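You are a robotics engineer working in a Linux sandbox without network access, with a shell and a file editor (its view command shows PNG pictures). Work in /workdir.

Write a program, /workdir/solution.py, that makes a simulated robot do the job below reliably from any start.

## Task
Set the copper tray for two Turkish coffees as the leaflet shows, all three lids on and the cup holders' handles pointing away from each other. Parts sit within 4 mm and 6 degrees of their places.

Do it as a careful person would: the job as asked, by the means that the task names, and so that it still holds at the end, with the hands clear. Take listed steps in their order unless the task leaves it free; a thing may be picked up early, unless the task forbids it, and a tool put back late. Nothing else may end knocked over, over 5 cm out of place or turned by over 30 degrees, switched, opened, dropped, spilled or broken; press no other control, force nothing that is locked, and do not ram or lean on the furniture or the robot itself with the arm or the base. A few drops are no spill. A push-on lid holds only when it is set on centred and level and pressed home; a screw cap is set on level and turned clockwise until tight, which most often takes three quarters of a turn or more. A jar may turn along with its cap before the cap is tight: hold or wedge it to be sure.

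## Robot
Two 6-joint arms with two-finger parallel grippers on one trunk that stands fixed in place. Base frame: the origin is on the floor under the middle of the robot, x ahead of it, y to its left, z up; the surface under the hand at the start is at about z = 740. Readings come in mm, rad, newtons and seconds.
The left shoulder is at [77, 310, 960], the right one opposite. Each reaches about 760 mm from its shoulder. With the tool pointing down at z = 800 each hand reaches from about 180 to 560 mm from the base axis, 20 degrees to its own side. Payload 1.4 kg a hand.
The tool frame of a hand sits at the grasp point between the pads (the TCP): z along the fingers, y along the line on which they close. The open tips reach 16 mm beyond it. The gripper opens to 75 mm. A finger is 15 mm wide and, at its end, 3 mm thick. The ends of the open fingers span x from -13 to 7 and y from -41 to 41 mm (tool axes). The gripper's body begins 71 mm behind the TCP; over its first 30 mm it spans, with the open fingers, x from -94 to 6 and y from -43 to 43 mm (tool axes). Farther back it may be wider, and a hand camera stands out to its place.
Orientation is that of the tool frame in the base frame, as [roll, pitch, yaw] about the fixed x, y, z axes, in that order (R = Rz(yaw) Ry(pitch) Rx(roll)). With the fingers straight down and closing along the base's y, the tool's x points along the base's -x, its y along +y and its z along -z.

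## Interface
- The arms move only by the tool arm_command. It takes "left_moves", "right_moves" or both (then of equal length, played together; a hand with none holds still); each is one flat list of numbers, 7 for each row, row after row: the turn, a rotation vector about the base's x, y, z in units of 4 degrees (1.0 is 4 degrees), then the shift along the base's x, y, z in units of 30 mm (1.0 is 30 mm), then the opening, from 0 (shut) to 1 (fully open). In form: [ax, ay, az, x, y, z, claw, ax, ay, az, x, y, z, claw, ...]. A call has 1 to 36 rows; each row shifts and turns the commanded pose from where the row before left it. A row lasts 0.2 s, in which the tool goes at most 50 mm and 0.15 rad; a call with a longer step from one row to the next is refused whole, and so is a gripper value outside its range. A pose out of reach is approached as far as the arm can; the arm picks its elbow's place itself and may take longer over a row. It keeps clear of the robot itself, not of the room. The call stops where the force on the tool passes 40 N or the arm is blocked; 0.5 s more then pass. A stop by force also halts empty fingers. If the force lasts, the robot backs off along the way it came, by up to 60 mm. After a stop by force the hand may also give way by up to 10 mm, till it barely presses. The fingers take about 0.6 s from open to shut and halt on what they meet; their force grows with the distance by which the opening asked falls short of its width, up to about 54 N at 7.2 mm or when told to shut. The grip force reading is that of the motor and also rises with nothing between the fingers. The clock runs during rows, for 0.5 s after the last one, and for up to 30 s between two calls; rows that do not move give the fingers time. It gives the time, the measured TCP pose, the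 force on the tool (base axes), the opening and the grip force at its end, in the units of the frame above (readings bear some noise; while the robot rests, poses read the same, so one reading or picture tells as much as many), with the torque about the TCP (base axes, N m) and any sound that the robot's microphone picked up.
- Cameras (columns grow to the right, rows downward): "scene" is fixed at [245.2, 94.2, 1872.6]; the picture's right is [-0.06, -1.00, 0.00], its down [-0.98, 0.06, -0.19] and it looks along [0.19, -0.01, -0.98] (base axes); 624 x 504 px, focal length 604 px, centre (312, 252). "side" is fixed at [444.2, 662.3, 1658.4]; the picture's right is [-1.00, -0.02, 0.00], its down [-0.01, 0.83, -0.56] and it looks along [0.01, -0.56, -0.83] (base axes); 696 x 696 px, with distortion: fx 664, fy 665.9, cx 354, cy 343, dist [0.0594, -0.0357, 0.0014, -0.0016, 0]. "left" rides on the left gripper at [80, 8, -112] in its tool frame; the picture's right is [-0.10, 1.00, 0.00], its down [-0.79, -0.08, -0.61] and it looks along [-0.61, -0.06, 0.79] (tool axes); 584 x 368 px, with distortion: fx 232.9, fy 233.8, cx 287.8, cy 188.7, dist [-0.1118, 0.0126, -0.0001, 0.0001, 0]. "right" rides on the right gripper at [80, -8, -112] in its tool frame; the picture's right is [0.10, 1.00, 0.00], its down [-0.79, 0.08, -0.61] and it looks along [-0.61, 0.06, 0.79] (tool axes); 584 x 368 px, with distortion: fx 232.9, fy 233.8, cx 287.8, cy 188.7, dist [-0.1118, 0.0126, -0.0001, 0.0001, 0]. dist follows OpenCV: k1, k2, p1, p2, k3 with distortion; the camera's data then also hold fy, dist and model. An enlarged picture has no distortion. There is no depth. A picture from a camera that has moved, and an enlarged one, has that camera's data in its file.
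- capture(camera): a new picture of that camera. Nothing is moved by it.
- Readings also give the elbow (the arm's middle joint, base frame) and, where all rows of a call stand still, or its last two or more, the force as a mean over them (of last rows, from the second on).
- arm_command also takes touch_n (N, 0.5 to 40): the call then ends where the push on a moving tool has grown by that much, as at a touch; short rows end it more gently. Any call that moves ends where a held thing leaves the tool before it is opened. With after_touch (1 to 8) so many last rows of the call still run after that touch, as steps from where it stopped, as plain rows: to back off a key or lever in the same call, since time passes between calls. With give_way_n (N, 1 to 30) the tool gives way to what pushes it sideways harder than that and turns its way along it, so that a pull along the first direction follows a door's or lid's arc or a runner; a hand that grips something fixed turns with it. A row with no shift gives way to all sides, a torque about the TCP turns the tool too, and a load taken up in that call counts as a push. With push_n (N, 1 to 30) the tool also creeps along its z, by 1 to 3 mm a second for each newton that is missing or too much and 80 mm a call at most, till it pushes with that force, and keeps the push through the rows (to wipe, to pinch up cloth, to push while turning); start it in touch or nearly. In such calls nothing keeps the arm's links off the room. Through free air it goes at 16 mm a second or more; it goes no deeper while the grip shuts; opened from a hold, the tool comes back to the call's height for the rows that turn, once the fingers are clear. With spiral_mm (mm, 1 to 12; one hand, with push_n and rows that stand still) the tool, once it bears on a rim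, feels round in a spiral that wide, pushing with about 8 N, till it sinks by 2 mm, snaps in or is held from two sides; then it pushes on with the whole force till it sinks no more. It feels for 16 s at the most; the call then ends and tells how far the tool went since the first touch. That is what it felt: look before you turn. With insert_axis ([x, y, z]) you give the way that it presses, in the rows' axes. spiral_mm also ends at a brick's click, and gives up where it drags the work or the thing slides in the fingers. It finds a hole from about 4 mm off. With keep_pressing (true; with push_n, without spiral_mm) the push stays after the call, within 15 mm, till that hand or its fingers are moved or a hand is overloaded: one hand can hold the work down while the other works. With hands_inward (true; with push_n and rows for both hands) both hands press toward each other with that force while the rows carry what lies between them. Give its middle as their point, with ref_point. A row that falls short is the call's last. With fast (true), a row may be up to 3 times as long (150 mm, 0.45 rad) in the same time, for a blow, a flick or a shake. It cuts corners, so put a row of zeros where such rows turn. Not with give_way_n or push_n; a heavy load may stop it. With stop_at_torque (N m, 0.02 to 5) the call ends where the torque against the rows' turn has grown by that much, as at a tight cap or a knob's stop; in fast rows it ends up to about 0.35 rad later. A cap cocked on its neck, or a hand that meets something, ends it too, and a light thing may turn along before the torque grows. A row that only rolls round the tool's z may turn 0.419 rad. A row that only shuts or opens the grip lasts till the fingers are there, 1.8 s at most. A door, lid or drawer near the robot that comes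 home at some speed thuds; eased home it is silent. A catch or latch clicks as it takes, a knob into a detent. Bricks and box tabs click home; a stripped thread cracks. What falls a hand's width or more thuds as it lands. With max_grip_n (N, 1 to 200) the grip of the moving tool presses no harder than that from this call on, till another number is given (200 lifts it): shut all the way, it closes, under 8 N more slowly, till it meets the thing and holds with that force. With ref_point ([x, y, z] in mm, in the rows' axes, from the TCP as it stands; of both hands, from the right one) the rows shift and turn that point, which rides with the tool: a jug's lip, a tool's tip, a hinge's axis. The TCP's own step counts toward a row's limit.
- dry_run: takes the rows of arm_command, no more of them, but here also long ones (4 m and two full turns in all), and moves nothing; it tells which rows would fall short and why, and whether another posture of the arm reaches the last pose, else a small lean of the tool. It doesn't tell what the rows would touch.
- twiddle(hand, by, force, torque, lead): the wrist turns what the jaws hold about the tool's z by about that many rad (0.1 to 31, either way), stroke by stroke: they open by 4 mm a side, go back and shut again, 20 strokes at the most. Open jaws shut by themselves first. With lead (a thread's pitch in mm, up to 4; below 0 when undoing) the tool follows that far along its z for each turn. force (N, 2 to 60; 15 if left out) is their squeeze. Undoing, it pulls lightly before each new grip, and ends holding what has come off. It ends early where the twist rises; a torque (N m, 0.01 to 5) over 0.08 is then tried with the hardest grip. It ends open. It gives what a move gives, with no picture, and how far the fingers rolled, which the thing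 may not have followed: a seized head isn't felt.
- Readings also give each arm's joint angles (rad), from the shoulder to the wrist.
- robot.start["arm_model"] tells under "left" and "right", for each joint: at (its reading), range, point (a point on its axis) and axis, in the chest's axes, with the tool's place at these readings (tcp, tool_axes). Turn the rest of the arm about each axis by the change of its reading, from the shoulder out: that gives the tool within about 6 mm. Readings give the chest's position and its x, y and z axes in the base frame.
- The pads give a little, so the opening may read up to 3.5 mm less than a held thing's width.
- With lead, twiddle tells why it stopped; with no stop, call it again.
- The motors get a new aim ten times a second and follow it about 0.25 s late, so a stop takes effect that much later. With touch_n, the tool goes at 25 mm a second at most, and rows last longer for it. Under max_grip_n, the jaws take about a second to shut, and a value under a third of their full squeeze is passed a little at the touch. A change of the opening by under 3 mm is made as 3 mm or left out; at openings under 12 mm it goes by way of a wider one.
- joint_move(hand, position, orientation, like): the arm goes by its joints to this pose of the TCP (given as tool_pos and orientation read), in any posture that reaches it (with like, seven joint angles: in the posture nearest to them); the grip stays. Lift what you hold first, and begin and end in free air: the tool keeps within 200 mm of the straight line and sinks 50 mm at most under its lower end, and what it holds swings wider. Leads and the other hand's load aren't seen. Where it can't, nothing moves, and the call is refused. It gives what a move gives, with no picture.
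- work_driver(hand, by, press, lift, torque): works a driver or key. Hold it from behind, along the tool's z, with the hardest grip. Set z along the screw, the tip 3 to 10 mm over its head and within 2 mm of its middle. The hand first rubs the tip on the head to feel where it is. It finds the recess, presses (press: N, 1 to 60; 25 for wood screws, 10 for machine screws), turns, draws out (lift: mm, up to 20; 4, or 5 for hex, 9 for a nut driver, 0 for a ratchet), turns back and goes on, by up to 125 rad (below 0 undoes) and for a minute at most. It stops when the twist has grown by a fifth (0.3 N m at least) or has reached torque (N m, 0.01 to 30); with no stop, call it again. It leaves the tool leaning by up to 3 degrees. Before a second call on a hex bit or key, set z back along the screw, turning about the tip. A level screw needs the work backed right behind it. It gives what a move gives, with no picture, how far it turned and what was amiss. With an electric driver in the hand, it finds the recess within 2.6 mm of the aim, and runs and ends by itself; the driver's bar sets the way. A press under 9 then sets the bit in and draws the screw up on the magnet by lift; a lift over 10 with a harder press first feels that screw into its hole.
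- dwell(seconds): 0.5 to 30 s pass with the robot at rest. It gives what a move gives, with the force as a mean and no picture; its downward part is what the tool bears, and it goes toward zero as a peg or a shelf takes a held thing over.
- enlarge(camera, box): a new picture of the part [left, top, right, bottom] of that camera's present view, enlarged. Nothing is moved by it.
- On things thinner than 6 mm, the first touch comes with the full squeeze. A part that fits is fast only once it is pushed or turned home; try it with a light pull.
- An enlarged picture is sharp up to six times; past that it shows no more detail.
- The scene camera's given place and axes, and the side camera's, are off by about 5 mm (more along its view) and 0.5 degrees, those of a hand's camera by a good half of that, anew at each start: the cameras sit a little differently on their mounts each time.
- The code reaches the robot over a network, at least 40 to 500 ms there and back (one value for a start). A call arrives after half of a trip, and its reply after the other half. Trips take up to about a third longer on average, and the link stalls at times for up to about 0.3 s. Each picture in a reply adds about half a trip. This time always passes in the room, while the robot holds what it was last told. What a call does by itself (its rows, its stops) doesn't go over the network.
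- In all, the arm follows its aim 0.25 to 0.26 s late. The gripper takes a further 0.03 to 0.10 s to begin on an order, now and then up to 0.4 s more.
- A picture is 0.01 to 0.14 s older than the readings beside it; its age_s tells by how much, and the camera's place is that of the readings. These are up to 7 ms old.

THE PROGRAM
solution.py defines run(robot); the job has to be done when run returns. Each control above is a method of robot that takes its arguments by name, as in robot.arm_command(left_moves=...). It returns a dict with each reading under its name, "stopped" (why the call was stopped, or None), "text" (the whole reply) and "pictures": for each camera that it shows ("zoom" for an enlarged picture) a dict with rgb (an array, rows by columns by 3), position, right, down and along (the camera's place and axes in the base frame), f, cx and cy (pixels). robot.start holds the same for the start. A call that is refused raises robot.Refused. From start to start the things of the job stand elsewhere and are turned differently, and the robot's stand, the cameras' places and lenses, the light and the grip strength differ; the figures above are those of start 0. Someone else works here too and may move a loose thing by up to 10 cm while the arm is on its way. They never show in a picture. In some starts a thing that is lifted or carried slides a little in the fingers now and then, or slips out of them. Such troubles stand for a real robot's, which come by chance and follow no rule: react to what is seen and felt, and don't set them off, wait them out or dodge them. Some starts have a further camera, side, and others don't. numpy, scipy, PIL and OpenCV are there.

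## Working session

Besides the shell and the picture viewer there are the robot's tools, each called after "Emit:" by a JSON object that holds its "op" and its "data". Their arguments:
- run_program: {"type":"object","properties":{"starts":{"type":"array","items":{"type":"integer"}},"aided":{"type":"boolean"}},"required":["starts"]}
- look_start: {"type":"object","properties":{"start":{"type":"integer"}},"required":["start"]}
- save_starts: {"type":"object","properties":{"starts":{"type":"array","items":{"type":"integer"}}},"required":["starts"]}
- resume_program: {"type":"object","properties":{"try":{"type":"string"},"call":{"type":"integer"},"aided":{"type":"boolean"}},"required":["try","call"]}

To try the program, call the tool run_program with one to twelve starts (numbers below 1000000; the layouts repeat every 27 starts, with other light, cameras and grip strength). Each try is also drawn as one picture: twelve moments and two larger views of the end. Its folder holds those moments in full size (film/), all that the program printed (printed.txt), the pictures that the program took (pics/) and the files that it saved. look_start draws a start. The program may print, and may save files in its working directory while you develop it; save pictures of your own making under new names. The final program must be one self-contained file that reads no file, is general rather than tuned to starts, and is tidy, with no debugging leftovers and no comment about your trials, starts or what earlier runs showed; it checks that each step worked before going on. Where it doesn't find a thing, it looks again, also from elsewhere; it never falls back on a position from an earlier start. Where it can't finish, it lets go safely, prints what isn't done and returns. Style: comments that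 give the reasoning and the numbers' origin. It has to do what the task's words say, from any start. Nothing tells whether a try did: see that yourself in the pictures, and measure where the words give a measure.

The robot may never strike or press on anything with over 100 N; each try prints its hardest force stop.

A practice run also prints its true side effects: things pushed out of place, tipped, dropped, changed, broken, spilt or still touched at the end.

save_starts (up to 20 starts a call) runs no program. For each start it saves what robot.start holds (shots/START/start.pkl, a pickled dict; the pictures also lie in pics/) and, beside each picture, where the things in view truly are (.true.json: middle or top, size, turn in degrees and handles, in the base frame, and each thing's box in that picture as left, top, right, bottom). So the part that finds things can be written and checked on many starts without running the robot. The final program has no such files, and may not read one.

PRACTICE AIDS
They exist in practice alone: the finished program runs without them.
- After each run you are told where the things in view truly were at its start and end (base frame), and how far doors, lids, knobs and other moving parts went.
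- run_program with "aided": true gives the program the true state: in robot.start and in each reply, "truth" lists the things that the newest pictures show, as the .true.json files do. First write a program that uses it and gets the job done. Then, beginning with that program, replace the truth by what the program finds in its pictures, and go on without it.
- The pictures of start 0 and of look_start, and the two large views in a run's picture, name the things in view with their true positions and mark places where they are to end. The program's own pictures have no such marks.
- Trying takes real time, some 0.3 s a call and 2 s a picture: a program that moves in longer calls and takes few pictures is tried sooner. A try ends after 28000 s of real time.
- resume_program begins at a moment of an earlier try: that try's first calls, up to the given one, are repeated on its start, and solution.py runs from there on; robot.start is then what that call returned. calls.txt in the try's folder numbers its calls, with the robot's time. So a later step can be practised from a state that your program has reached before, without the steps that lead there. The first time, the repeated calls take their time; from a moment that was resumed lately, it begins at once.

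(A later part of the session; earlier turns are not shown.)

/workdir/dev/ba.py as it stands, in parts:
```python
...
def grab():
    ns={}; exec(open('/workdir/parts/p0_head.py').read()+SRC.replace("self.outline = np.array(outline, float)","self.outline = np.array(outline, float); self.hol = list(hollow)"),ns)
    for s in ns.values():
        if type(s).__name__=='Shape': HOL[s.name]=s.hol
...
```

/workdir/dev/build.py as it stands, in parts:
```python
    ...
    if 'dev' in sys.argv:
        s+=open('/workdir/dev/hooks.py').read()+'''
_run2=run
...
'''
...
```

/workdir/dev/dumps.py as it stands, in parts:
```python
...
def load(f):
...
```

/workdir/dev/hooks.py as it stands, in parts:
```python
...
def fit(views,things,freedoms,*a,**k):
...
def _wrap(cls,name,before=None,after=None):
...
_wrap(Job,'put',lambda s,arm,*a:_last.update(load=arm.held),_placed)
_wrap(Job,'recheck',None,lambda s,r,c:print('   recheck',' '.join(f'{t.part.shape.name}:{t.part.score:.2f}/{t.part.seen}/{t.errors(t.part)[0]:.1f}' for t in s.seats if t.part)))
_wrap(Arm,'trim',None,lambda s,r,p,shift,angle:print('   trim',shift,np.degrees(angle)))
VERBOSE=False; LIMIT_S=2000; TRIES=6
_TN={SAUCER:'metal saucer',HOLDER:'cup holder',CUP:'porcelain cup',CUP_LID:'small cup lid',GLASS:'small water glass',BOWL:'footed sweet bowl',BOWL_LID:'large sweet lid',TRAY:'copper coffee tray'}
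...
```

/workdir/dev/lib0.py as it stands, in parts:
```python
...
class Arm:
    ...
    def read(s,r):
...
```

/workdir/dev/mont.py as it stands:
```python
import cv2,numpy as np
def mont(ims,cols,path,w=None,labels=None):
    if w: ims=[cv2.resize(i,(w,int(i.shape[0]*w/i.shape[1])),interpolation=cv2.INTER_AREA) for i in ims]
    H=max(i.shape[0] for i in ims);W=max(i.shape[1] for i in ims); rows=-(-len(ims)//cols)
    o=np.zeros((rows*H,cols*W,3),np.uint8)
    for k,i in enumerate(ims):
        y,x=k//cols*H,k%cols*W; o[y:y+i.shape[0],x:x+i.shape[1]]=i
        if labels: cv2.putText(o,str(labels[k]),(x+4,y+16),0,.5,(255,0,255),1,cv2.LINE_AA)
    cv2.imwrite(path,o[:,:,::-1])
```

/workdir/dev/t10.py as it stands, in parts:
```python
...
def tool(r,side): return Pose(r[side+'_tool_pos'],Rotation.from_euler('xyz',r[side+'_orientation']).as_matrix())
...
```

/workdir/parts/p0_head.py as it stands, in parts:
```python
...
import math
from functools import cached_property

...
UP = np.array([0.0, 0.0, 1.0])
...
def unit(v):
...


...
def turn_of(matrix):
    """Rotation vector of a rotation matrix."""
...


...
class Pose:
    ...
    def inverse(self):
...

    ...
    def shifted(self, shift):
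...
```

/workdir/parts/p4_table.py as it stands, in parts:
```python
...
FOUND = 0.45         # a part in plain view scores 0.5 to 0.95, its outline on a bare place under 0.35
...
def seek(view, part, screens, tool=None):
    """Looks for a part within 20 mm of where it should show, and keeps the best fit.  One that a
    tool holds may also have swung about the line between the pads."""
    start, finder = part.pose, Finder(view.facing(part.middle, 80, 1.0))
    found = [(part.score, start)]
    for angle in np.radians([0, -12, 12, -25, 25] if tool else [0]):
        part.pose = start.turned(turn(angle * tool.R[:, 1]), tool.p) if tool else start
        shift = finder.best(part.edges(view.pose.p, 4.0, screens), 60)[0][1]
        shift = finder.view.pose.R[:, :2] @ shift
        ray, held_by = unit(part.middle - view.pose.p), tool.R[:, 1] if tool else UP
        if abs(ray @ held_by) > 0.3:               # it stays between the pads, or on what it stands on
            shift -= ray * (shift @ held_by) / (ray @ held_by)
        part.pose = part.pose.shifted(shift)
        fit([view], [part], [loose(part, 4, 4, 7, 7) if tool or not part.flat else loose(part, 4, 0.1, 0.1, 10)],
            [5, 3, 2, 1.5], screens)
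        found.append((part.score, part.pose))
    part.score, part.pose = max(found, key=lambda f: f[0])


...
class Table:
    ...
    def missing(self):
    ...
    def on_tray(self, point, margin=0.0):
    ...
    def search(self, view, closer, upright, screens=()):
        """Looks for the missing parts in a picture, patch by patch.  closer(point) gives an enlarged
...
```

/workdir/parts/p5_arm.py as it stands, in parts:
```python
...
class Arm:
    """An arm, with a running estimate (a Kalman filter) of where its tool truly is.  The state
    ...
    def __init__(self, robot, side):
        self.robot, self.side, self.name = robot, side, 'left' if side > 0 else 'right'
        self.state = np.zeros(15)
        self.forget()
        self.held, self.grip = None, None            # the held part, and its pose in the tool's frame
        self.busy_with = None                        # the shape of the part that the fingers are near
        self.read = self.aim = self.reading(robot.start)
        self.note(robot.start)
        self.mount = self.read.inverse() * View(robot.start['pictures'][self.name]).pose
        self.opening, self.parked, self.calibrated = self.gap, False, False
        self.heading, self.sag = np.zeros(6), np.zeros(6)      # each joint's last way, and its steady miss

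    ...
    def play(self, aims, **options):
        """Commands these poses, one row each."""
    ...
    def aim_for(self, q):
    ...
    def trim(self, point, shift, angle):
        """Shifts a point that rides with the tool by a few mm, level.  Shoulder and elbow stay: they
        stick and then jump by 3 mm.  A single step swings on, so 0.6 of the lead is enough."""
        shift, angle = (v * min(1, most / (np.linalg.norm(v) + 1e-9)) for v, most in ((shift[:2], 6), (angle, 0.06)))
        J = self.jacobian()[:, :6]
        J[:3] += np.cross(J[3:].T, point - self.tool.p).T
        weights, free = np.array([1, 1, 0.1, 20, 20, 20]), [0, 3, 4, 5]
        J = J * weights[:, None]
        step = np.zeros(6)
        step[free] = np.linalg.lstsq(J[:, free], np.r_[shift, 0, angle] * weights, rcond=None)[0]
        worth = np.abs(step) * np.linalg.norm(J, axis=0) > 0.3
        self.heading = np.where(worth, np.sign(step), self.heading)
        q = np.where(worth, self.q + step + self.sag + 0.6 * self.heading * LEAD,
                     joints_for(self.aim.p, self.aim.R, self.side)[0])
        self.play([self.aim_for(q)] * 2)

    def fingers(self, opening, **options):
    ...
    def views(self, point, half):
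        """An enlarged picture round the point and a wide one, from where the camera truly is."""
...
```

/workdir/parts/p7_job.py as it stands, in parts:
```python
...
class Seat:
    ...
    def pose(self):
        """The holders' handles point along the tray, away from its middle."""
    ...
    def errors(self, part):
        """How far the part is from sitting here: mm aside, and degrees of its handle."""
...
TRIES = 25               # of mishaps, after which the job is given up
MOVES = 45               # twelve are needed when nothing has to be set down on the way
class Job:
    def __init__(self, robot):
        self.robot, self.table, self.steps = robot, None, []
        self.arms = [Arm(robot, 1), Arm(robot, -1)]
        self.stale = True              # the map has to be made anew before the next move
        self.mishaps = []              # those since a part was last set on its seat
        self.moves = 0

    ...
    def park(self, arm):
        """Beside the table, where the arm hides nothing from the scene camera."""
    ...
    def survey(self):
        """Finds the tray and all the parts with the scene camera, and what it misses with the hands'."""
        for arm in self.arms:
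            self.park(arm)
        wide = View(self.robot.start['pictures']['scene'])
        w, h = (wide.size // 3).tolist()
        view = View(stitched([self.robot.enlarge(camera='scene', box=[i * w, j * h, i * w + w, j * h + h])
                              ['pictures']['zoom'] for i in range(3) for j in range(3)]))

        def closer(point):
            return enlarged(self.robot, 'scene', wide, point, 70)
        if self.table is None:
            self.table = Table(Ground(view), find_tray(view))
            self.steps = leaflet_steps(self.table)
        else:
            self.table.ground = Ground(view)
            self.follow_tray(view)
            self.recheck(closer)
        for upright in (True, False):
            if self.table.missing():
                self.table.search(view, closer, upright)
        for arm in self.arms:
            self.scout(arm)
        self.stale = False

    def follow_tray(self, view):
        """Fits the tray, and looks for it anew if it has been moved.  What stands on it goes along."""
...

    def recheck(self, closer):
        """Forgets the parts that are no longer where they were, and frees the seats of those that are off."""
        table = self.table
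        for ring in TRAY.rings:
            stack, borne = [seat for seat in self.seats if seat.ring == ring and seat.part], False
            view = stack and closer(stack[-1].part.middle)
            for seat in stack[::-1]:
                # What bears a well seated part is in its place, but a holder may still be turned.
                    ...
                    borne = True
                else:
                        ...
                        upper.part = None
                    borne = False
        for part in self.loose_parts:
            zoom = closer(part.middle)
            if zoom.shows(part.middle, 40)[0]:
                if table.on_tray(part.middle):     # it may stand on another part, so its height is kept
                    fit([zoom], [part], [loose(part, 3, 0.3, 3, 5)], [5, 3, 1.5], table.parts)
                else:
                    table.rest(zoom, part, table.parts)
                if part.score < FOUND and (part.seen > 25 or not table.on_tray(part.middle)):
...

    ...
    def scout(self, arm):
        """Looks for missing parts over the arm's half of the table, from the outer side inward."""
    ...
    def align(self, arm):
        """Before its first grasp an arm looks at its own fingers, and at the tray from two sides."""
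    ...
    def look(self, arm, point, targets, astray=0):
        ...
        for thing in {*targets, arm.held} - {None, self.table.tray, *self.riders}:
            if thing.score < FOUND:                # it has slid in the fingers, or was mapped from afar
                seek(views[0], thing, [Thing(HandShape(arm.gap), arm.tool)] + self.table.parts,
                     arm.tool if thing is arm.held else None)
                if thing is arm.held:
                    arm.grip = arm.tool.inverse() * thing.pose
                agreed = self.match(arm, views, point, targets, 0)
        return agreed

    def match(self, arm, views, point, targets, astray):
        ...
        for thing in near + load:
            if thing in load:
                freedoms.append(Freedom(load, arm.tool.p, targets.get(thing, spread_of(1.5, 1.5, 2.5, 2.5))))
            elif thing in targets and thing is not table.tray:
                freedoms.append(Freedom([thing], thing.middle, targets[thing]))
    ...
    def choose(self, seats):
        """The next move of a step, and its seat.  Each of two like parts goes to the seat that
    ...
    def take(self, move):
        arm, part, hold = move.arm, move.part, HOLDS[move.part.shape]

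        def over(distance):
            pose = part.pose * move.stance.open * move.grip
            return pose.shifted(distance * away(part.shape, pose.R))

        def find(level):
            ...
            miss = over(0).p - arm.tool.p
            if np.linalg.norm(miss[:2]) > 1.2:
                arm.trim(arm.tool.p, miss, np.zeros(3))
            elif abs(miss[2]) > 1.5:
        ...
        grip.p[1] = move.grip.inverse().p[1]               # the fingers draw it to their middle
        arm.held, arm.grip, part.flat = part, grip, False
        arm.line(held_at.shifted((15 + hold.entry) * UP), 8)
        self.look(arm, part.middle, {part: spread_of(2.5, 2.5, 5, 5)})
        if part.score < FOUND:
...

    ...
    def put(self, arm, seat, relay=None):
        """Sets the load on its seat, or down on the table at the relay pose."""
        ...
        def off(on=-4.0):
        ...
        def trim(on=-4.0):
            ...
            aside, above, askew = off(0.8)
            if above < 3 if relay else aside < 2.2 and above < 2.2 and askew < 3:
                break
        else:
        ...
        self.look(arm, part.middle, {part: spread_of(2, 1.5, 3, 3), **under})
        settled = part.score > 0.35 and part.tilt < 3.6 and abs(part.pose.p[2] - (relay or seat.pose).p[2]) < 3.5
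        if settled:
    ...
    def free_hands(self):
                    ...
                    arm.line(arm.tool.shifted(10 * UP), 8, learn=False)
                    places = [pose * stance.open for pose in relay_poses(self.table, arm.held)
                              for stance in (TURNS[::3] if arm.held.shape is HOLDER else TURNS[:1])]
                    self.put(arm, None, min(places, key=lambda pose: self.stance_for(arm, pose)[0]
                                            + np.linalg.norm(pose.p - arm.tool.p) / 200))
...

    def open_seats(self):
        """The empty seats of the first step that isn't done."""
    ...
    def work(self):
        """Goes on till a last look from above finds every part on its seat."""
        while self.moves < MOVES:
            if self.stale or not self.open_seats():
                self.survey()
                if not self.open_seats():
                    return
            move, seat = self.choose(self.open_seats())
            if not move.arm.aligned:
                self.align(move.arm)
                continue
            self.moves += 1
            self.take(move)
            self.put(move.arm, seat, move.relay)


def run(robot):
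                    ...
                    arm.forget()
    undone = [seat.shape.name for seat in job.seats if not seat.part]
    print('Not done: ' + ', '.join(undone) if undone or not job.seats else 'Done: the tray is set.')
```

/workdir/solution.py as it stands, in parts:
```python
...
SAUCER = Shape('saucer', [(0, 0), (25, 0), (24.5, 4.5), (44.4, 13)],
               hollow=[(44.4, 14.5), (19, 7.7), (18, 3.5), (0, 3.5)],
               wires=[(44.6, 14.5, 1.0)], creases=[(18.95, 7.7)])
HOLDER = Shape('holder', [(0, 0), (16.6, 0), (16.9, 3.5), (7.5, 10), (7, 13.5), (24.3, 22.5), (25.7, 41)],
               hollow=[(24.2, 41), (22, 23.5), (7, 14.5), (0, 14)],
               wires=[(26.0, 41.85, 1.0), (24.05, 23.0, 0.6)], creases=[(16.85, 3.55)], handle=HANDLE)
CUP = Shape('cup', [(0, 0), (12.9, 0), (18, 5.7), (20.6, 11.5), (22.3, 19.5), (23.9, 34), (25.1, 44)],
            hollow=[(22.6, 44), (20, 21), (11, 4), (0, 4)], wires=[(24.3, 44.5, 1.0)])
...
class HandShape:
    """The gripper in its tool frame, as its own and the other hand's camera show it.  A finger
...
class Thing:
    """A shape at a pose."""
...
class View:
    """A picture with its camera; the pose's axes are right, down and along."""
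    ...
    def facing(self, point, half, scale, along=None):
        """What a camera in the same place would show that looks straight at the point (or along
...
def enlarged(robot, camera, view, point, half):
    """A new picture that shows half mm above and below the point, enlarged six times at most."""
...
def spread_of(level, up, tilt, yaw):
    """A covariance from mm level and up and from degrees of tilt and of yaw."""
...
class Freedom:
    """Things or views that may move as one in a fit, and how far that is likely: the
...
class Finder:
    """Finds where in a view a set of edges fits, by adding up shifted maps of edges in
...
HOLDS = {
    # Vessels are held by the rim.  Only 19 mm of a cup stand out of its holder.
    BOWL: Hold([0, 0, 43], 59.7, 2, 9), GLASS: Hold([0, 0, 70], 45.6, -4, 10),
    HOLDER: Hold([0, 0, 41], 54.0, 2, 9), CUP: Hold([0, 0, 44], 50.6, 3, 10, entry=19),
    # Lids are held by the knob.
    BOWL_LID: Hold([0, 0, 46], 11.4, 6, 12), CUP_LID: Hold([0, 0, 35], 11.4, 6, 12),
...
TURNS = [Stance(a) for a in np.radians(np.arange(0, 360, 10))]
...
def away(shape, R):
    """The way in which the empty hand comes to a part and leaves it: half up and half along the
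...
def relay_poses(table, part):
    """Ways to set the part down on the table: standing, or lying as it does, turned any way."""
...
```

```bash
cd /workdir; cp -r parts parts_bak3; python - <<'EOF'
import re
def sub(path, old, new, count=1):
    s=open(path).read()
    assert s.count(old)>=1, (path, old)
    assert count!=1 or s.count(old)==1, ('many', old)
    open(path,'w').write(s.replace(old,new))
J='parts/p7_job.py'
# --- survey split, step check
sub(J,'''        wide = View(self.robot.start['pictures']['scene'])
        w, h = (wide.size // 3).tolist()
''','''        w, h = (self.scene.size // 3).tolist()
''')
sub(J,'''
        def closer(point):
            return enlarged(self.robot, 'scene', wide, point, 70)
        if self.table is None:
''','''        first = self.table is None
        if first:
''')
sub(J,'''            self.recheck(closer)
        for upright in (True, False):
            if self.table.missing():
                self.table.search(view, closer, upright)
        for arm in self.arms:
            self.scout(arm)
        self.stale = False
''','''            self.check_seats()
            self.check_loose_parts()
        for upright in (True, False):
            if self.table.missing():
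                self.table.search(view, self.closer, upright)
        if first or any(seat.shape in self.table.missing() for seat in self.open_seats()):
            for arm in self.arms:
                self.scout(arm)
        self.stale = False

    def closer(self, point, half=70):
        return enlarged(self.robot, 'scene', self.scene, point, half)

    def inspect(self):
        """Checks a finished step from above, with the arms out of the way."""
        for arm in self.arms:
            self.park(arm)
        self.follow_tray(self.closer(self.table.tray.middle, 190))
        self.check_seats()
''')
sub(J,'''    def recheck(self, closer):
        """Forgets the parts that are no longer where they were, and frees the seats of those that are off."""
        table = self.table
        for ring''','''    def check_seats(self):
        """Frees the seats whose parts are off, and those that rest on them."""
        for ring''')
sub(J,"view = stack and closer(stack[-1].part.middle)","view = stack and self.closer(stack[-1].part.middle)")
sub(J,'''                    borne = False
        for part in self.loose_parts:
            zoom = closer(part.middle)
''','''                    borne = False

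    def check_loose_parts(self):
        """Forgets the parts that are no longer where they were."""
        table = self.table
        for part in self.loose_parts:
            zoom = self.closer(part.middle)
''')
sub(J,'''        self.arms = [Arm(robot, 1), Arm(robot, -1)]
''','''        self.arms = [Arm(robot, 1), Arm(robot, -1)]
        self.scene = View(robot.start['pictures']['scene'])
''')
# --- held part
sub(J,'''            if thing.score < FOUND:                # it has slid in the fingers, or was mapped from afar
                seek(views[0], thing, [Thing(HandShape(arm.gap), arm.tool)] + self.table.parts,
                     arm.tool if thing is arm.held else None)
                if thing is arm.held:
                    arm.grip = arm.tool.inverse() * thing.pose
                agreed = self.match(arm, views, point, targets, 0)
''','''            # It may have been mapped from afar, or have slid in the fingers; then one rim can pass for another.
            held = thing is arm.held
            if thing.score < FOUND + 0.2 * held and seek(
                    views[0], thing, [Thing(HandShape(arm.gap), arm.tool)] + self.table.parts, held and arm.tool):
                if held:
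                    arm.grip = arm.tool.inverse() * thing.pose
                agreed = self.match(arm, views, point, targets, 0)
''')
sub(J,'''            if thing in load:
                freedoms.append(Freedom(load, arm.tool.p, targets.get(thing, spread_of(1.5, 1.5, 2.5, 2.5))))
''','''            if thing in load:                      # if it slides, it slides down
                freedoms.append(Freedom(load, arm.tool.p, targets.get(thing, spread_of(0.6, 2, 2.5, 2.5))))
''')
sub(J,"{part: spread_of(2.5, 2.5, 5, 5)}","{part: spread_of(2.5 if part.shape is SAUCER else 1.2, 2.5, 5, 5)}")
T='parts/p4_table.py'
sub(T,'''    """Looks for a part within 20 mm of where it should show, and keeps the best fit.  One that a
    tool holds may also have swung about the line between the pads."""
    start, finder = part.pose, Finder(view.facing(part.middle, 80, 1.0))
    found = [(part.score, start)]
''','''    """Looks for a part within 20 mm of where it should show, and tells whether it fits clearly better
    elsewhere.  One that a tool holds may also have swung about the line between the pads."""
    start, before, finder = part.pose, part.score, Finder(view.facing(part.middle, 80, 1.0))
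    found = []
''')
sub(T,'''    part.score, part.pose = max(found, key=lambda f: f[0])
''','''    score, pose = max(found, key=lambda f: f[0])
    part.score, part.pose = (score, pose) if score > before + 0.08 else (before, start)
    return part.pose is pose
''')
# --- take
sub(J,'''            pose = part.pose * move.stance.open * move.grip
            return pose.shifted(distance * away(part.shape, pose.R))
''','''            pose = part.pose * move.stance.open * move.grip
            return pose.shifted(distance * away(part.shape, pose.R) + shy * UP)
''')
sub(J,'''        arm, part, hold = move.arm, move.part, HOLDS[move.part.shape]

''','''        arm, part, hold = move.arm, move.part, HOLDS[move.part.shape]
        shy = 3.0 * (part.shape is CUP and self.table.on_tray(part.middle))      # or its holder may come along

''')
sub(J,"if np.linalg.norm(miss[:2]) > 1.2:\n                arm.trim(arm.tool.p, miss, np.zeros(3))",
      "if np.linalg.norm(miss[:2]) > 1.2 or abs(miss @ arm.tool.R[:, 1]) > 0.7 and part.shape is not SAUCER:\n                arm.trim(arm.tool.p, miss, np.zeros(3))")
sub(J,"arm.held, arm.grip, part.flat = part, grip, False","arm.held, arm.grip, arm.source, part.flat = part, grip, part.pose, False")
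# --- put
sub(J,'''            if above < 3 if relay else aside < 2.2 and above < 2.2 and askew < 3:
''','''            # The steeper the camera looks down, the less it tells of heights.
            down = above < 1.8 + 2 * unit(part.middle - (arm.tool * arm.mount).p)[2] ** 2
            if down and (relay or aside < 2.2 and askew < 3):
''')
sub(J,"settled = part.score > 0.35 and part.tilt < 3.6 and abs(part.pose.p[2] - (relay or seat.pose).p[2]) < 3.5",
      "settled = part.score > 0.35 and part.tilt < 3.6 and abs(part.pose.p[2] - (relay or seat.pose).p[2]) < 7")
# --- free_hands, work, run
sub(J,'''                    places = [pose * stance.open for pose in relay_poses(self.table, arm.held)
                              for stance in (TURNS[::3] if arm.held.shape is HOLDER else TURNS[:1])]
''','''                    places = [pose * stance.open for pose in relay_poses(self.table, arm.held)
                              for stance in (TURNS[::3] if arm.held.shape is HOLDER else TURNS[:1])] or [arm.source]
''')
sub(J,'''        """Goes on till a last look from above finds every part on its seat."""
        while self.moves < MOVES:
            if self.stale or not self.open_seats():
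                self.survey()
                if not self.open_seats():
                    return
            move, seat = self.choose(self.open_seats())
            if not move.arm.aligned:
                self.align(move.arm)
                continue
            self.moves += 1
            self.take(move)
            self.put(move.arm, seat, move.relay)
''','''        """Goes on till a look from above finds every part on its seat."""
        while self.moves < MOVES:
            if self.stale:
                self.survey()
            seats = self.open_seats()
            if not seats:
                return
            move, seat = self.choose(seats)
            if not move.arm.aligned:
                self.align(move.arm)
                continue
            self.moves += 1
            self.take(move)
            self.put(move.arm, seat, move.relay)
            if all(seat.part for seat in seats) and not self.stale:
                self.inspect()

    def give_up(self):
        """Leaves nothing in the hands, and the hands clear of the table."""
        for action in (self.free_hands, *(partial(self.park, arm) for arm in self.arms)):
            with suppress(Trouble, self.robot.Refused):
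                action()
''')
sub(J,'''    undone = [seat''','''    job.give_up()
    undone = [seat''')
sub('parts/p0_head.py','from functools import cached_property','from contextlib import suppress\nfrom functools import cached_property, partial')
A='parts/p5_arm.py'
sub(A,'''        self.held, self.grip = None, None            # the held part, and its pose in the tool's frame
''','''        self.held, self.grip = None, None            # the held part, and its pose in the tool's frame
        self.source = None                           # the pose that it was taken from
''')
sub(A,'''        self.play([self.aim_for(q)] * 2)
''','''        wanted = self.q + step
        self.play([self.aim_for(q)] * 2)
        self.sag += 0.4 * worth * (wanted - self.q)      # a joint that sticks gets more the next time
''')
H='dev/hooks.py'
sub(H,"_wrap(Job,'recheck',None,lambda s,r,c:print('   recheck',' '.join(f'{t.part.shape.name}:{t.part.score:.2f}/{t.part.seen}/{t.errors(t.part)[0]:.1f}' for t in s.seats if t.part)))",
"_wrap(Job,'sits',None,lambda s,r,seat,view,cov:print('   sits' if r else 'UNSEAT',seat.shape.name,seat.ring,f'{seat.part.score:.2f}/{seat.part.seen} aside %.1f twist %.1f'%seat.errors(seat.part),f'tilt {seat.part.tilt:.1f}'))\n_seek=seek\ndef seek(view,part,*a):\n    p,s0=part.pose,part.score; r=_seek(view,part,*a)\n    if r: print('SEEK',part.shape.name,bool(a[1]),f'{s0:.2f}->{part.score:.2f}',part.pose.p-p.p,np.degrees(turn_of(part.pose.R@p.R.T)))\n    return r")
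sub(H,'LIMIT_S=2000; TRIES=6','LIMIT_S=4500; TRIES=8')
EOF
python dev/build.py dev; python -c "
import ast;ast.parse(open('/workdir/solution.py').read())"; df -h /workdir | tail -1; du -sh runs/026_start3; nproc; free -g | head -2
```

```text
2053 lines
/dev/vda        252G  4.7G   77G   6% /
401M	runs/026_start3
2
               total        used        free      shared  buff/cache   available
Mem:               3           0           3           0           0           3
```

Emit:
{"op": "run_program", "data": {"starts": [0,1,19,22], "aided": true}}

```text
start 0: the program ran to its end; ended at 244 s after 278 calls; force stops 0; side effects: none; picture: runs/027_start0/film.png
truly, at the start (base frame, mm): copper coffee tray middle [455.0, 69.0, 747.0], turned -179.0 degrees; metal saucer middle [441.0, 249.0, 756.0], turned -80.0 degrees; cup holder middle [423.0, 426.0, 769.0], turned 4.0 degrees; porcelain cup middle [550.0, 300.0, 770.0], turned -90.0 degrees; small cup lid middle [583.0, 441.0, 770.0], turned 106.0 degrees; small water glass middle [675.0, 380.0, 784.0], turned -8.0 degrees; metal saucer middle [403.0, -143.0, 756.0], turned 60.0 degrees; cup holder middle [445.0, -317.0, 769.0], turned -20.0 degrees; porcelain cup middle [535.0, -188.0, 770.0], turned 24.0 degrees; small cup lid middle [543.0, -266.0, 770.0], turned -88.0 degrees; small water glass middle [649.0, -373.0, 760.0], turned -178.0 degrees; footed sweet bowl middle [643.0, 305.0, 770.0], turned -90.0 degrees; large sweet lid middle [632.0, -158.0, 776.0], turned -88.0 degrees; sweets board middle [536.0, -211.0, 744.0], turned -88.0 degrees; cup board middle [545.0, 355.0, 744.0], turned -90.0 degrees
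truly, at the end (base frame, mm): copper coffee tray middle [455.0, 69.0, 747.0], turned -179.0 degrees; metal saucer middle [441.0, 249.0, 756.0], turned -80.0 degrees; cup holder middle [423.0, 426.0, 769.0], turned 4.0 degrees; porcelain cup middle [550.0, 300.0, 770.0], turned -90.0 degrees; small cup lid middle [583.0, 441.0, 770.0], turned 106.0 degrees; small water glass middle [538.0, 14.0, 780.0], turned -5.0 degrees; metal saucer middle [403.0, -143.0, 756.0], turned 60.0 degrees; cup holder middle [445.0, -317.0, 769.0], turned -20.0 degrees; porcelain cup middle [535.0, -188.0, 770.0], turned 24.0 degrees; small cup lid middle [543.0, -266.0, 770.0], turned -88.0 degrees; small water glass middle [649.0, -373.0, 760.0], turned -178.0 degrees; footed sweet bowl middle [455.0, 32.0, 766.0], turned 141.0 degrees; large sweet lid middle [456.0, 31.0, 810.0], turned -108.0 degrees
Trouble: no grasp takes the glass to its place
Trouble: no grasp takes the glass to its place
Trouble: no grasp takes the glass to its place
Trouble: no grasp takes the glass to its place
Trouble: no grasp takes the glass to its place
Trouble: no grasp takes the glass to its place
Trouble: no grasp takes the glass to its place
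Not done: glass, saucer, saucer, holder, holder, cup, cup, cup lid, cup lid
real time 379.4233729839325

start 1: the program ran to its end; ended at 452 s after 507 calls; force stops 0; side effects: none; picture: runs/027_start1/film.png
truly, at the start (base frame, mm): copper coffee tray middle [496.0, 87.0, 747.0], turned 12.0 degrees; metal saucer middle [448.0, 319.0, 756.0], turned -88.0 degrees; cup holder middle [404.0, 504.0, 759.0], turned 175.0 degrees; porcelain cup middle [557.0, 325.0, 770.0], turned -177.0 degrees; small cup lid middle [535.0, 393.0, 770.0], turned -171.0 degrees; small water glass middle [660.0, 403.0, 784.0], turned 14.0 degrees; metal saucer middle [404.0, -139.0, 756.0], turned 46.0 degrees; cup holder middle [402.0, -286.0, 769.0], turned 152.0 degrees; porcelain cup middle [550.0, -170.0, 770.0], turned -90.0 degrees; small cup lid middle [553.0, -270.0, 770.0], turned -173.0 degrees; small water glass middle [664.0, -320.0, 784.0], turned -163.0 degrees; footed sweet bowl middle [634.0, 320.0, 770.0], turned -88.0 degrees; large sweet lid middle [625.0, -94.0, 772.0], turned -74.0 degrees; cup board middle [535.0, 367.0, 744.0], turned -88.0 degrees; sweets board middle [545.0, -225.0, 744.0], turned -90.0 degrees
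truly, at the end (base frame, mm): copper coffee tray middle [496.0, 87.0, 747.0], turned 12.0 degrees; metal saucer middle [591.0, 67.0, 752.0], turned -120.0 degrees; cup holder middle [404.0, 504.0, 759.0], turned 175.0 degrees; porcelain cup middle [557.0, 325.0, 770.0], turned -177.0 degrees; small cup lid middle [535.0, 393.0, 770.0], turned -171.0 degrees; small water glass middle [565.0, 161.0, 780.0], turned 22.0 degrees; metal saucer middle [419.0, 31.0, 752.0], turned 61.0 degrees; cup holder middle [409.0, 29.0, 769.0], turned -169.0 degrees; porcelain cup middle [550.0, -170.0, 770.0], turned -90.0 degrees; small cup lid middle [553.0, -270.0, 770.0], turned -173.0 degrees; small water glass middle [405.0, 128.0, 780.0], turned -170.0 degrees; footed sweet bowl middle [487.0, 121.0, 766.0], turned -77.0 degrees; large sweet lid middle [486.0, 121.0, 810.0], turned -63.0 degrees
Trouble: no grasp takes the holder to its place
Trouble: no grasp takes the holder to its place
Trouble: no grasp takes the holder to its place
Trouble: no grasp takes the holder to its place
Trouble: no grasp takes the holder to its place
Trouble: no grasp takes the holder to its place
Trouble: no grasp takes the holder to its place
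Not done: holder, cup, cup, cup lid, cup lid
real time 636.0580315589905

start 19: the program ran to its end; ended at 856 s after 557 calls; force stops 0; side effects: none; picture: runs/027_start19/film.png
truly, at the start (base frame, mm): copper coffee tray middle [477.0, 77.0, 747.0], turned -8.0 degrees; metal saucer middle [404.0, 313.0, 756.0], turned 13.0 degrees; cup holder middle [393.0, 524.0, 761.0], turned -154.0 degrees; porcelain cup middle [508.0, 284.0, 770.0], turned 32.0 degrees; small cup lid middle [549.0, 433.0, 770.0], turned -1.0 degrees; small water glass middle [679.0, 412.0, 784.0], turned 92.0 degrees; metal saucer middle [452.0, -159.0, 756.0], turned 159.0 degrees; cup holder middle [399.0, -286.0, 769.0], turned -172.0 degrees; porcelain cup middle [564.0, -149.0, 770.0], turned -68.0 degrees; small cup lid middle [562.0, -346.0, 768.0], turned -5.0 degrees; small water glass middle [680.0, -323.0, 784.0], turned -179.0 degrees; footed sweet bowl middle [634.0, 273.0, 770.0], turned 163.0 degrees; large sweet lid middle [643.0, -175.0, 776.0], turned -90.0 degrees; cup board middle [545.0, 355.0, 744.0], turned -90.0 degrees; sweets board middle [545.0, -225.0, 744.0], turned -90.0 degrees
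truly, at the end (base frame, mm): copper coffee tray middle [477.0, 77.0, 747.0], turned -8.0 degrees; metal saucer middle [560.0, 27.0, 752.0], turned -32.0 degrees; cup holder middle [374.0, 54.0, 769.0], turned 173.0 degrees; porcelain cup middle [383.0, 53.0, 784.0], turned -125.0 degrees; small cup lid middle [561.0, 29.0, 823.0], turned -68.0 degrees; small water glass middle [568.0, 121.0, 780.0], turned 113.0 degrees; metal saucer middle [384.0, 52.0, 752.0], turned 178.0 degrees; cup holder middle [570.0, 26.0, 769.0], turned -10.0 degrees; porcelain cup middle [561.0, 29.0, 784.0], turned 15.0 degrees; small cup lid middle [382.0, 54.0, 823.0], turned 52.0 degrees; small water glass middle [404.0, 147.0, 780.0], turned -157.0 degrees; footed sweet bowl middle [483.0, 112.0, 766.0], turned 154.0 degrees; large sweet lid middle [483.0, 112.0, 810.0], turned -28.0 degrees
Done: the tray is set.
real time 947.5088863372803

start 22: the program ran to its end; ended at 637 s after 602 calls; force stops 0; side effects: none; picture: runs/027_start22/film.png
truly, at the start (base frame, mm): copper coffee tray middle [505.0, 65.0, 747.0], turned -90.0 degrees; metal saucer middle [404.0, 309.0, 756.0], turned 157.0 degrees; cup holder middle [415.0, 456.0, 769.0], turned -32.0 degrees; porcelain cup middle [535.0, 278.0, 770.0], turned -123.0 degrees; small cup lid middle [551.0, 426.0, 770.0], turned 50.0 degrees; small water glass middle [678.0, 411.0, 784.0], turned -24.0 degrees; metal saucer middle [428.0, -196.0, 756.0], turned -34.0 degrees; cup holder middle [314.0, -330.0, 761.0], turned -117.0 degrees; porcelain cup middle [570.0, -195.0, 770.0], turned 11.0 degrees; small cup lid middle [537.0, -333.0, 770.0], turned -78.0 degrees; small water glass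 middle [609.0, -328.0, 784.0], turned 167.0 degrees; footed sweet bowl middle [627.0, 269.0, 770.0], turned 149.0 degrees; large sweet lid middle [674.0, -202.0, 776.0], turned 51.0 degrees; sweets board middle [545.0, -225.0, 744.0], turned -90.0 degrees; cup board middle [545.0, 355.0, 744.0], turned -90.0 degrees; teal t-shirt middle [666.0, 611.0, 771.0], its own corners (two of the hem, then the upper outer ends) [[700.0, 583.0, 742.0], [642.0, 594.0, 741.0], [580.0, 579.0, 741.0], [714.0, 648.0, 741.0]], the middle of its top edge [609.0, 626.0, 762.0], 20% lying open
truly, at the end (base frame, mm): copper coffee tray middle [505.0, 65.0, 747.0], turned -90.0 degrees; metal saucer middle [467.0, -24.0, 752.0], turned 141.0 degrees; cup holder middle [468.0, 163.0, 769.0], turned 89.0 degrees; porcelain cup middle [467.0, 154.0, 784.0], turned 114.0 degrees; small cup lid middle [467.0, 153.0, 823.0], turned 170.0 degrees; small water glass middle [563.0, 146.0, 780.0], turned -125.0 degrees; metal saucer middle [467.0, 154.0, 752.0], turned 64.0 degrees; cup holder middle [467.0, -34.0, 769.0], turned -90.0 degrees; porcelain cup middle [468.0, -25.0, 784.0], turned 41.0 degrees; small cup lid middle [469.0, -25.0, 823.0], turned -170.0 degrees; small water glass middle [563.0, -16.0, 780.0], turned -144.0 degrees; footed sweet bowl middle [540.0, 65.0, 766.0], turned 67.0 degrees; large sweet lid middle [539.0, 66.0, 810.0], turned 81.0 degrees
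Trouble: the saucer or a thing near it is not where it was
Trouble: the cup or a thing near it is not where it was
Done: the tray is set.
real time 786.8164148330688
```

```bash
cd /workdir; for s in 0 1; do grep -E "^(CHOOSE|PUT|Trouble|UNSEAT|SEEK)" runs/027_start$s/log.txt | cut -c1-150 | head -30; grep SURVEY runs/027_start$s/log.txt | tail -1; done; cat dev/t15.py; cat dev/core.py
```

```text
CHOOSE c27 t68 bowl [647.  314.8 770.1] left cost 1.0 lean 30 bowl None
CHOOSE c34 t78 bowl [647.  314.8 770.1] left cost 1.0 lean 30 bowl None
PUT c65 bowl ok [-0.9 -0.7 -0. ] tilt 0.0 score 0.63 yaw 0.0
CHOOSE c69 t130 bowl lid [ 634.4 -150.5  776.2] right cost 1.2 lean 30 bowl None
CHOOSE c76 t141 bowl lid [ 634.4 -150.5  776.2] right cost 1.0 lean 30 bowl None
PUT c119 bowl lid ok [ 0.1 -0.5 -0. ] tilt 0.0 score 0.81 yaw 0.0
CHOOSE c122 t203 glass [680.9 391.2 780.7] left cost 1.8 lean 38 glass- None
SEEK glass True 0.36->0.53 [12.4  1.3 -1.1] [  1.5 -12.7  -0.2]
SEEK glass True 0.52->0.64 [ -1.2  -0.1 -10.1] [ 0.3 -0.9  0. ]
PUT c157 glass ok [ 0.5  0.3 -0. ] tilt 0.0 score 0.53 yaw 0.0
Trouble: no grasp takes the glass to its place
Trouble: no grasp takes the glass to its place
Trouble: no grasp takes the glass to its place
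Trouble: no grasp takes the glass to its place
Trouble: no grasp takes the glass to its place
Trouble: no grasp takes the glass to its place
Trouble: no grasp takes the glass to its place
SURVEY c278 t379 tray [456.9  77.9 740. ] -179 saucer[444, 259, 752] 0.91/0.91 T1; saucer[405, -136, 752] 0.94/0.95; cup lid[544, -258, 771] 0.79/0.87; cup lid[588, 453, 767] 0.77/0.89; cup[537, -181, 771] 0.87/0.96; bowl lid[458, 40, 811] 0.88/0.84; cup[553, 310, 771] 0.78/0.92; holder[438, -307, 766] 0.82/0.78; glass[540, 21, 780] 0.74/0.65; holder[418, 437, 766] 0.69/0.66; bowl[457, 41, 766] 0.00/0.00; glass[650, -365, 761] 0.82/0.76 T87 MISSING []
CHOOSE c26 t65 bowl [638.  317.3 770.1] left cost 1.0 lean 30 bowl None
CHOOSE c33 t74 bowl [638.  317.3 770.1] left cost 1.0 lean 30 bowl None
PUT c75 bowl ok [-1.   0.5 -0. ] tilt 0.0 score 0.77 yaw 0.0
CHOOSE c78 t127 bowl lid [628.1 -95.3 776.7] right cost 1.5 lean 35 bowl None
CHOOSE c85 t137 bowl lid [628.1 -95.3 776.7] right cost 1.7 lean 35 bowl None
PUT c125 bowl lid ok [ 0.  -0.3  0. ] tilt 0.0 score 0.68 yaw 0.0
CHOOSE c128 t193 glass [664.9 401.7 780.4] left cost 1.5 lean 38 glass+ None
PUT c191 glass ok [1.2 0.6 0. ] tilt 0.0 score 0.74 yaw 0.0
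CHOOSE c191 t273 glass [ 670.8 -321.5  780.5] right cost 1.5 lean 38 glass- None
PUT c236 glass ok [ 0.6  0.7 -0. ] tilt 0.0 score 0.58 yaw 0.0
CHOOSE c241 t344 saucer [452.3 316.1 755.8] left cost 4.2 lean 53 saucer+ None
PUT c283 saucer ok [ 2.7 -0.8  0. ] tilt 0.0 score 0.72 yaw 0.0
CHOOSE c283 t403 saucer [ 410.2 -140.9  751.9] left cost 5.1 lean 54 saucer- None
PUT c328 saucer ok [ 1.8 -1.5  0. ] tilt 0.0 score 0.61 yaw 0.0
CHOOSE c336 t478 holder [ 416.7 -291.8  765.7] right cost 0.1 lean 8 saucer- None
PUT c392 holder ok [-0.6 -0.7 -0. ] tilt 0.0 score 0.67 yaw -0.9
Trouble: no grasp takes the holder to its place
Trouble: no grasp takes the holder to its place
Trouble: no grasp takes the holder to its place
Trouble: no grasp takes the holder to its place
Trouble: no grasp takes the holder to its place
Trouble: no grasp takes the holder to its place
Trouble: no grasp takes the holder to its place
SURVEY c507 t636 tray [500.8  84.4 740. ] 12 saucer[424, 29, 752] 0.76/0.79; saucer[596, 65, 752] 0.82/0.81; holder[423, 28, 769] 0.85/0.83; cup lid[539, 390, 771] 0.78/0.87; cup[555, -171, 771] 0.85/0.94; cup lid[559, -271, 771] 0.75/0.90; cup[561, 322, 771] 0.80/0.81; bowl lid[491, 118, 811] 0.89/0.83; glass[570, 158, 780] 0.68/0.52; bowl[492, 120, 766] 0.62/0.01; glass[409, 125, 780] 0.69/0.57; holder[416, 497, 766] 0.69/0.77 T73 MISSING []
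# planner over all layouts from truth
from core import *
import json
class R0:
    def __init__(s,start): s.start=start
for n in map(int,sys.argv[1:]) if sys.argv[1:] else range(27):
    st=pickle.load(open(f'/workdir/shots/{n}/start.pkl','rb'))
    T={}
    for f in glob.glob(f'/workdir/shots/{n}/pics/*true.json'):
        j=json.load(open(f)); j=j if isinstance(j,list) else j['things']
        for t in j:
            if t['name'] in NAMES: T[tuple(t['centre'])]=t
    T=[from_truth(t) for t in T.values()]; tray=[t for t in T if t.shape is TRAY][0]
    p=st['pictures']['scene']; p=dict(p,rgb=cv2.resize(p['rgb'],None,fx=3,fy=3),f=p['f']*3,cx=p['cx']*3,cy=p['cy']*3)
    job=Job(R0(st)); job.table=Table(Ground(View(p)),tray); job.table.parts=[t for t in T if t is not tray]; job.steps=leaflet_steps(job.table)
    out=[]; t0=time.time()
    for step in job.steps:
        for _ in range(8):
            seats=[s for s in step if not s.part]
            if not seats: break
            try: m,seat=job.choose(seats)
            except Trouble as e:
                out.append(f'!{e}')
                for s in seats: s.part=Thing(s.shape,s.pose); job.table.parts.append(s.part)
                break
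            out.append(f"{m.part.shape.name}{'LR'[m.arm.side<0]}{m.cost:.0f}"+(f's{math.degrees(m.stance.slant):.0f}' if m.stance.slant else '')+('>' if m.relay else ''))
            if m.relay: m.part.pose=m.relay
            else: m.part.pose=seat.pose; seat.part=m.part
    print(n,len(T),f'yaw{math.degrees(tray.pose.yaw):.0f} {time.time()-t0:.0f}s',' '.join(out).replace('cup lid','lid').replace('bowl lid','Lid'),flush=True)
import sys,pickle,glob,time; sys.path.insert(0,'/workdir/dev')
import build as _b
for _f in sorted(glob.glob('/workdir/parts/p*.py')): exec(compile(open(_f).read(),_f,'exec'),globals())
from mont import mont
np.set_printoptions(precision=2,suppress=True,linewidth=170)
NAMES={'metal saucer':SAUCER,'cup holder':HOLDER,'porcelain cup':CUP,'small cup lid':CUP_LID,'small water glass':GLASS,'footed sweet bowl':BOWL,'large sweet lid':BOWL_LID,'copper coffee tray':TRAY}
def from_truth(t):
    sh=NAMES[t['name']]; R=about_z(np.radians(t['yaw'])); c=np.array(t['centre'])
    if sh is TRAY: return Thing(sh,Pose([c[0],c[1],740],R))
    if sh is HOLDER: c=c-R[:,0]*9.5
    return Thing(sh,Pose(c-[0,0,sh.height/2] if t['tilt'] else [c[0],c[1],t['foot_top_z'][0]],R))
def draw(view,things,screens=(),k=1,step=2.0,im=None):
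    im=cv2.resize(view.rgb,None,fx=k,fy=k,interpolation=cv2.INTER_CUBIC) if im is None else im
    for t in things:
        rows=t.edges(view.pose.p,step,screens)
        if not len(rows): continue
        uv,n,sc,_=view.across(rows); uv=uv+n*(rows[:,10]*sc*(rows[:,9]==PLAIN))[:,None]
        for (u,v),kind,ok in zip(uv*k,rows[:,9],view.shows(rows[:,:3])):
            if ok: cv2.circle(im,(int((u-.5)*16),int((v-.5)*16)),14,[(0,255,0),(0,0,255),(255,0,255)][int(kind)],-1,cv2.LINE_AA,4)
    return im
```

View /workdir/runs/027_start0/film.png

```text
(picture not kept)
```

```bash
cd /workdir; python - <<'EOF'
import json,glob
for n in range(27):
    T={}
    for f in glob.glob(f'shots/{n}/pics/*true.json'):
        j=json.load(open(f)); j=j if isinstance(j,list) else j['things']
        for t in j:
            if t.get('tilt',0)>3 and 'shirt' not in t['name'] and 'leaf' not in t['name']: T[tuple(t['centre'])]=t
    print(n,'; '.join(f"{t['name']} {[round(c) for c in t['centre']]} yaw{t['yaw']} T{t['tilt']}" for t in T.values()))
print(t)
EOF
ls runs/027_start1/dbg | tail -3; ls runs/027_start1/pics | tail -5
```

```text
0 small water glass [649, -373, 760] yaw-178.0 T87
1 cup holder [404, 504, 759] yaw175.0 T74; large sweet lid [625, -94, 772] yaw-74.0 T11
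2 
3 metal saucer [394, -190, 754] yaw72.0 T16
4 
5 metal saucer [398, -215, 756] yaw-91.0 T19
6 metal saucer [382, -151, 753] yaw-5.0 T12
7 
8 metal saucer [388, -150, 753] yaw180.0 T13
9 cup holder [396, -300, 769] yaw-40.0 T25; small water glass [748, -314, 761] yaw-90.0 T87; large sweet lid [654, -91, 772] yaw-6.0 T10
10 
11 cup holder [397, 479, 766] yaw22.0 T18; cup holder [379, -318, 764] yaw106.0 T15
12 cup holder [395, 405, 763] yaw61.0 T18; metal saucer [389, -263, 753] yaw-120.0 T13; cup holder [375, -387, 763] yaw-129.0 T16
13 
14 cup holder [382, 442, 763] yaw-126.0 T21; large sweet lid [656, -92, 772] yaw171.0 T11
15 metal saucer [397, -233, 755] yaw171.0 T18; small water glass [711, -445, 760] yaw-158.0 T87
16 
17 cup holder [380, -410, 763] yaw132.0 T20; small cup lid [515, -448, 768] yaw96.0 T18
18 
19 small cup lid [562, -346, 768] yaw-5.0 T20
20 metal saucer [397, -154, 755] yaw-4.0 T18; cup holder [378, -303, 763] yaw125.0 T16; small cup lid [587, -349, 767] yaw169.0 T17; small water glass [733, -375, 760] yaw-137.0 T87
21 metal saucer [398, -198, 756] yaw-92.0 T19
22 
23 small water glass [678, -387, 760] yaw-4.0 T87
24 porcelain cup [544, -96, 764] yaw-148.0 T5
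25 cup holder [400, 478, 765] yaw174.0 T22; small cup lid [563, -347, 768] yaw3.0 T19
26 small water glass [643, -483, 760] yaw-167.0 T87
{'name': 'teal t-shirt', 'centre': [666.0, 511.0, 771.0], 'corners': [[763.0, 475.0, 757.0], [675.0, 621.0, 791.0], [568.0, 485.0, 753.0], [642.0, 397.0, 743.0]], 'top_z': 837.0, 'own_corners': [[700.0, 483.0, 742.0], [642.0, 494.0, 741.0], [580.0, 479.0, 741.0], [714.0, 548.0, 741.0]], 'lies_open': 0.2, 'neck': [609.0, 526.0, 762.0], 'box': [297, 225, 363, 264]}
086.jpg
087.jpg
088.jpg
545_zoom.png
546_zoom.json
546_zoom.png
547_zoom.json
547_zoom.png
```

```bash
cd /workdir; cat >> dev/hooks.py <<'EOF'
SURVEY_ONLY=False
def _save_table(s,r):
    P=lambda q:(q.p,q.R)
    if not os.path.exists('table.pkl'): pickle.dump(dict(things=[(t.shape.name,P(t.pose),t.flat) for t in s.table.things],ground=dict(s.table.ground.__dict__,aside=None),start={k:v for k,v in s.robot.start.items() if k!='truth'}),open('table.pkl','wb'))
    if SURVEY_ONLY: raise SystemError
_wrap(Job,'survey',None,_save_table)
EOF
sed -i 's/^SURVEY_ONLY=False/SURVEY_ONLY=True/' dev/hooks.py; python dev/build.py dev; sed -i 's/^SURVEY_ONLY=True/SURVEY_ONLY=False/' dev/hooks.py; rm -rf runs/02[0-5]_*
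```

```text
2059 lines
```

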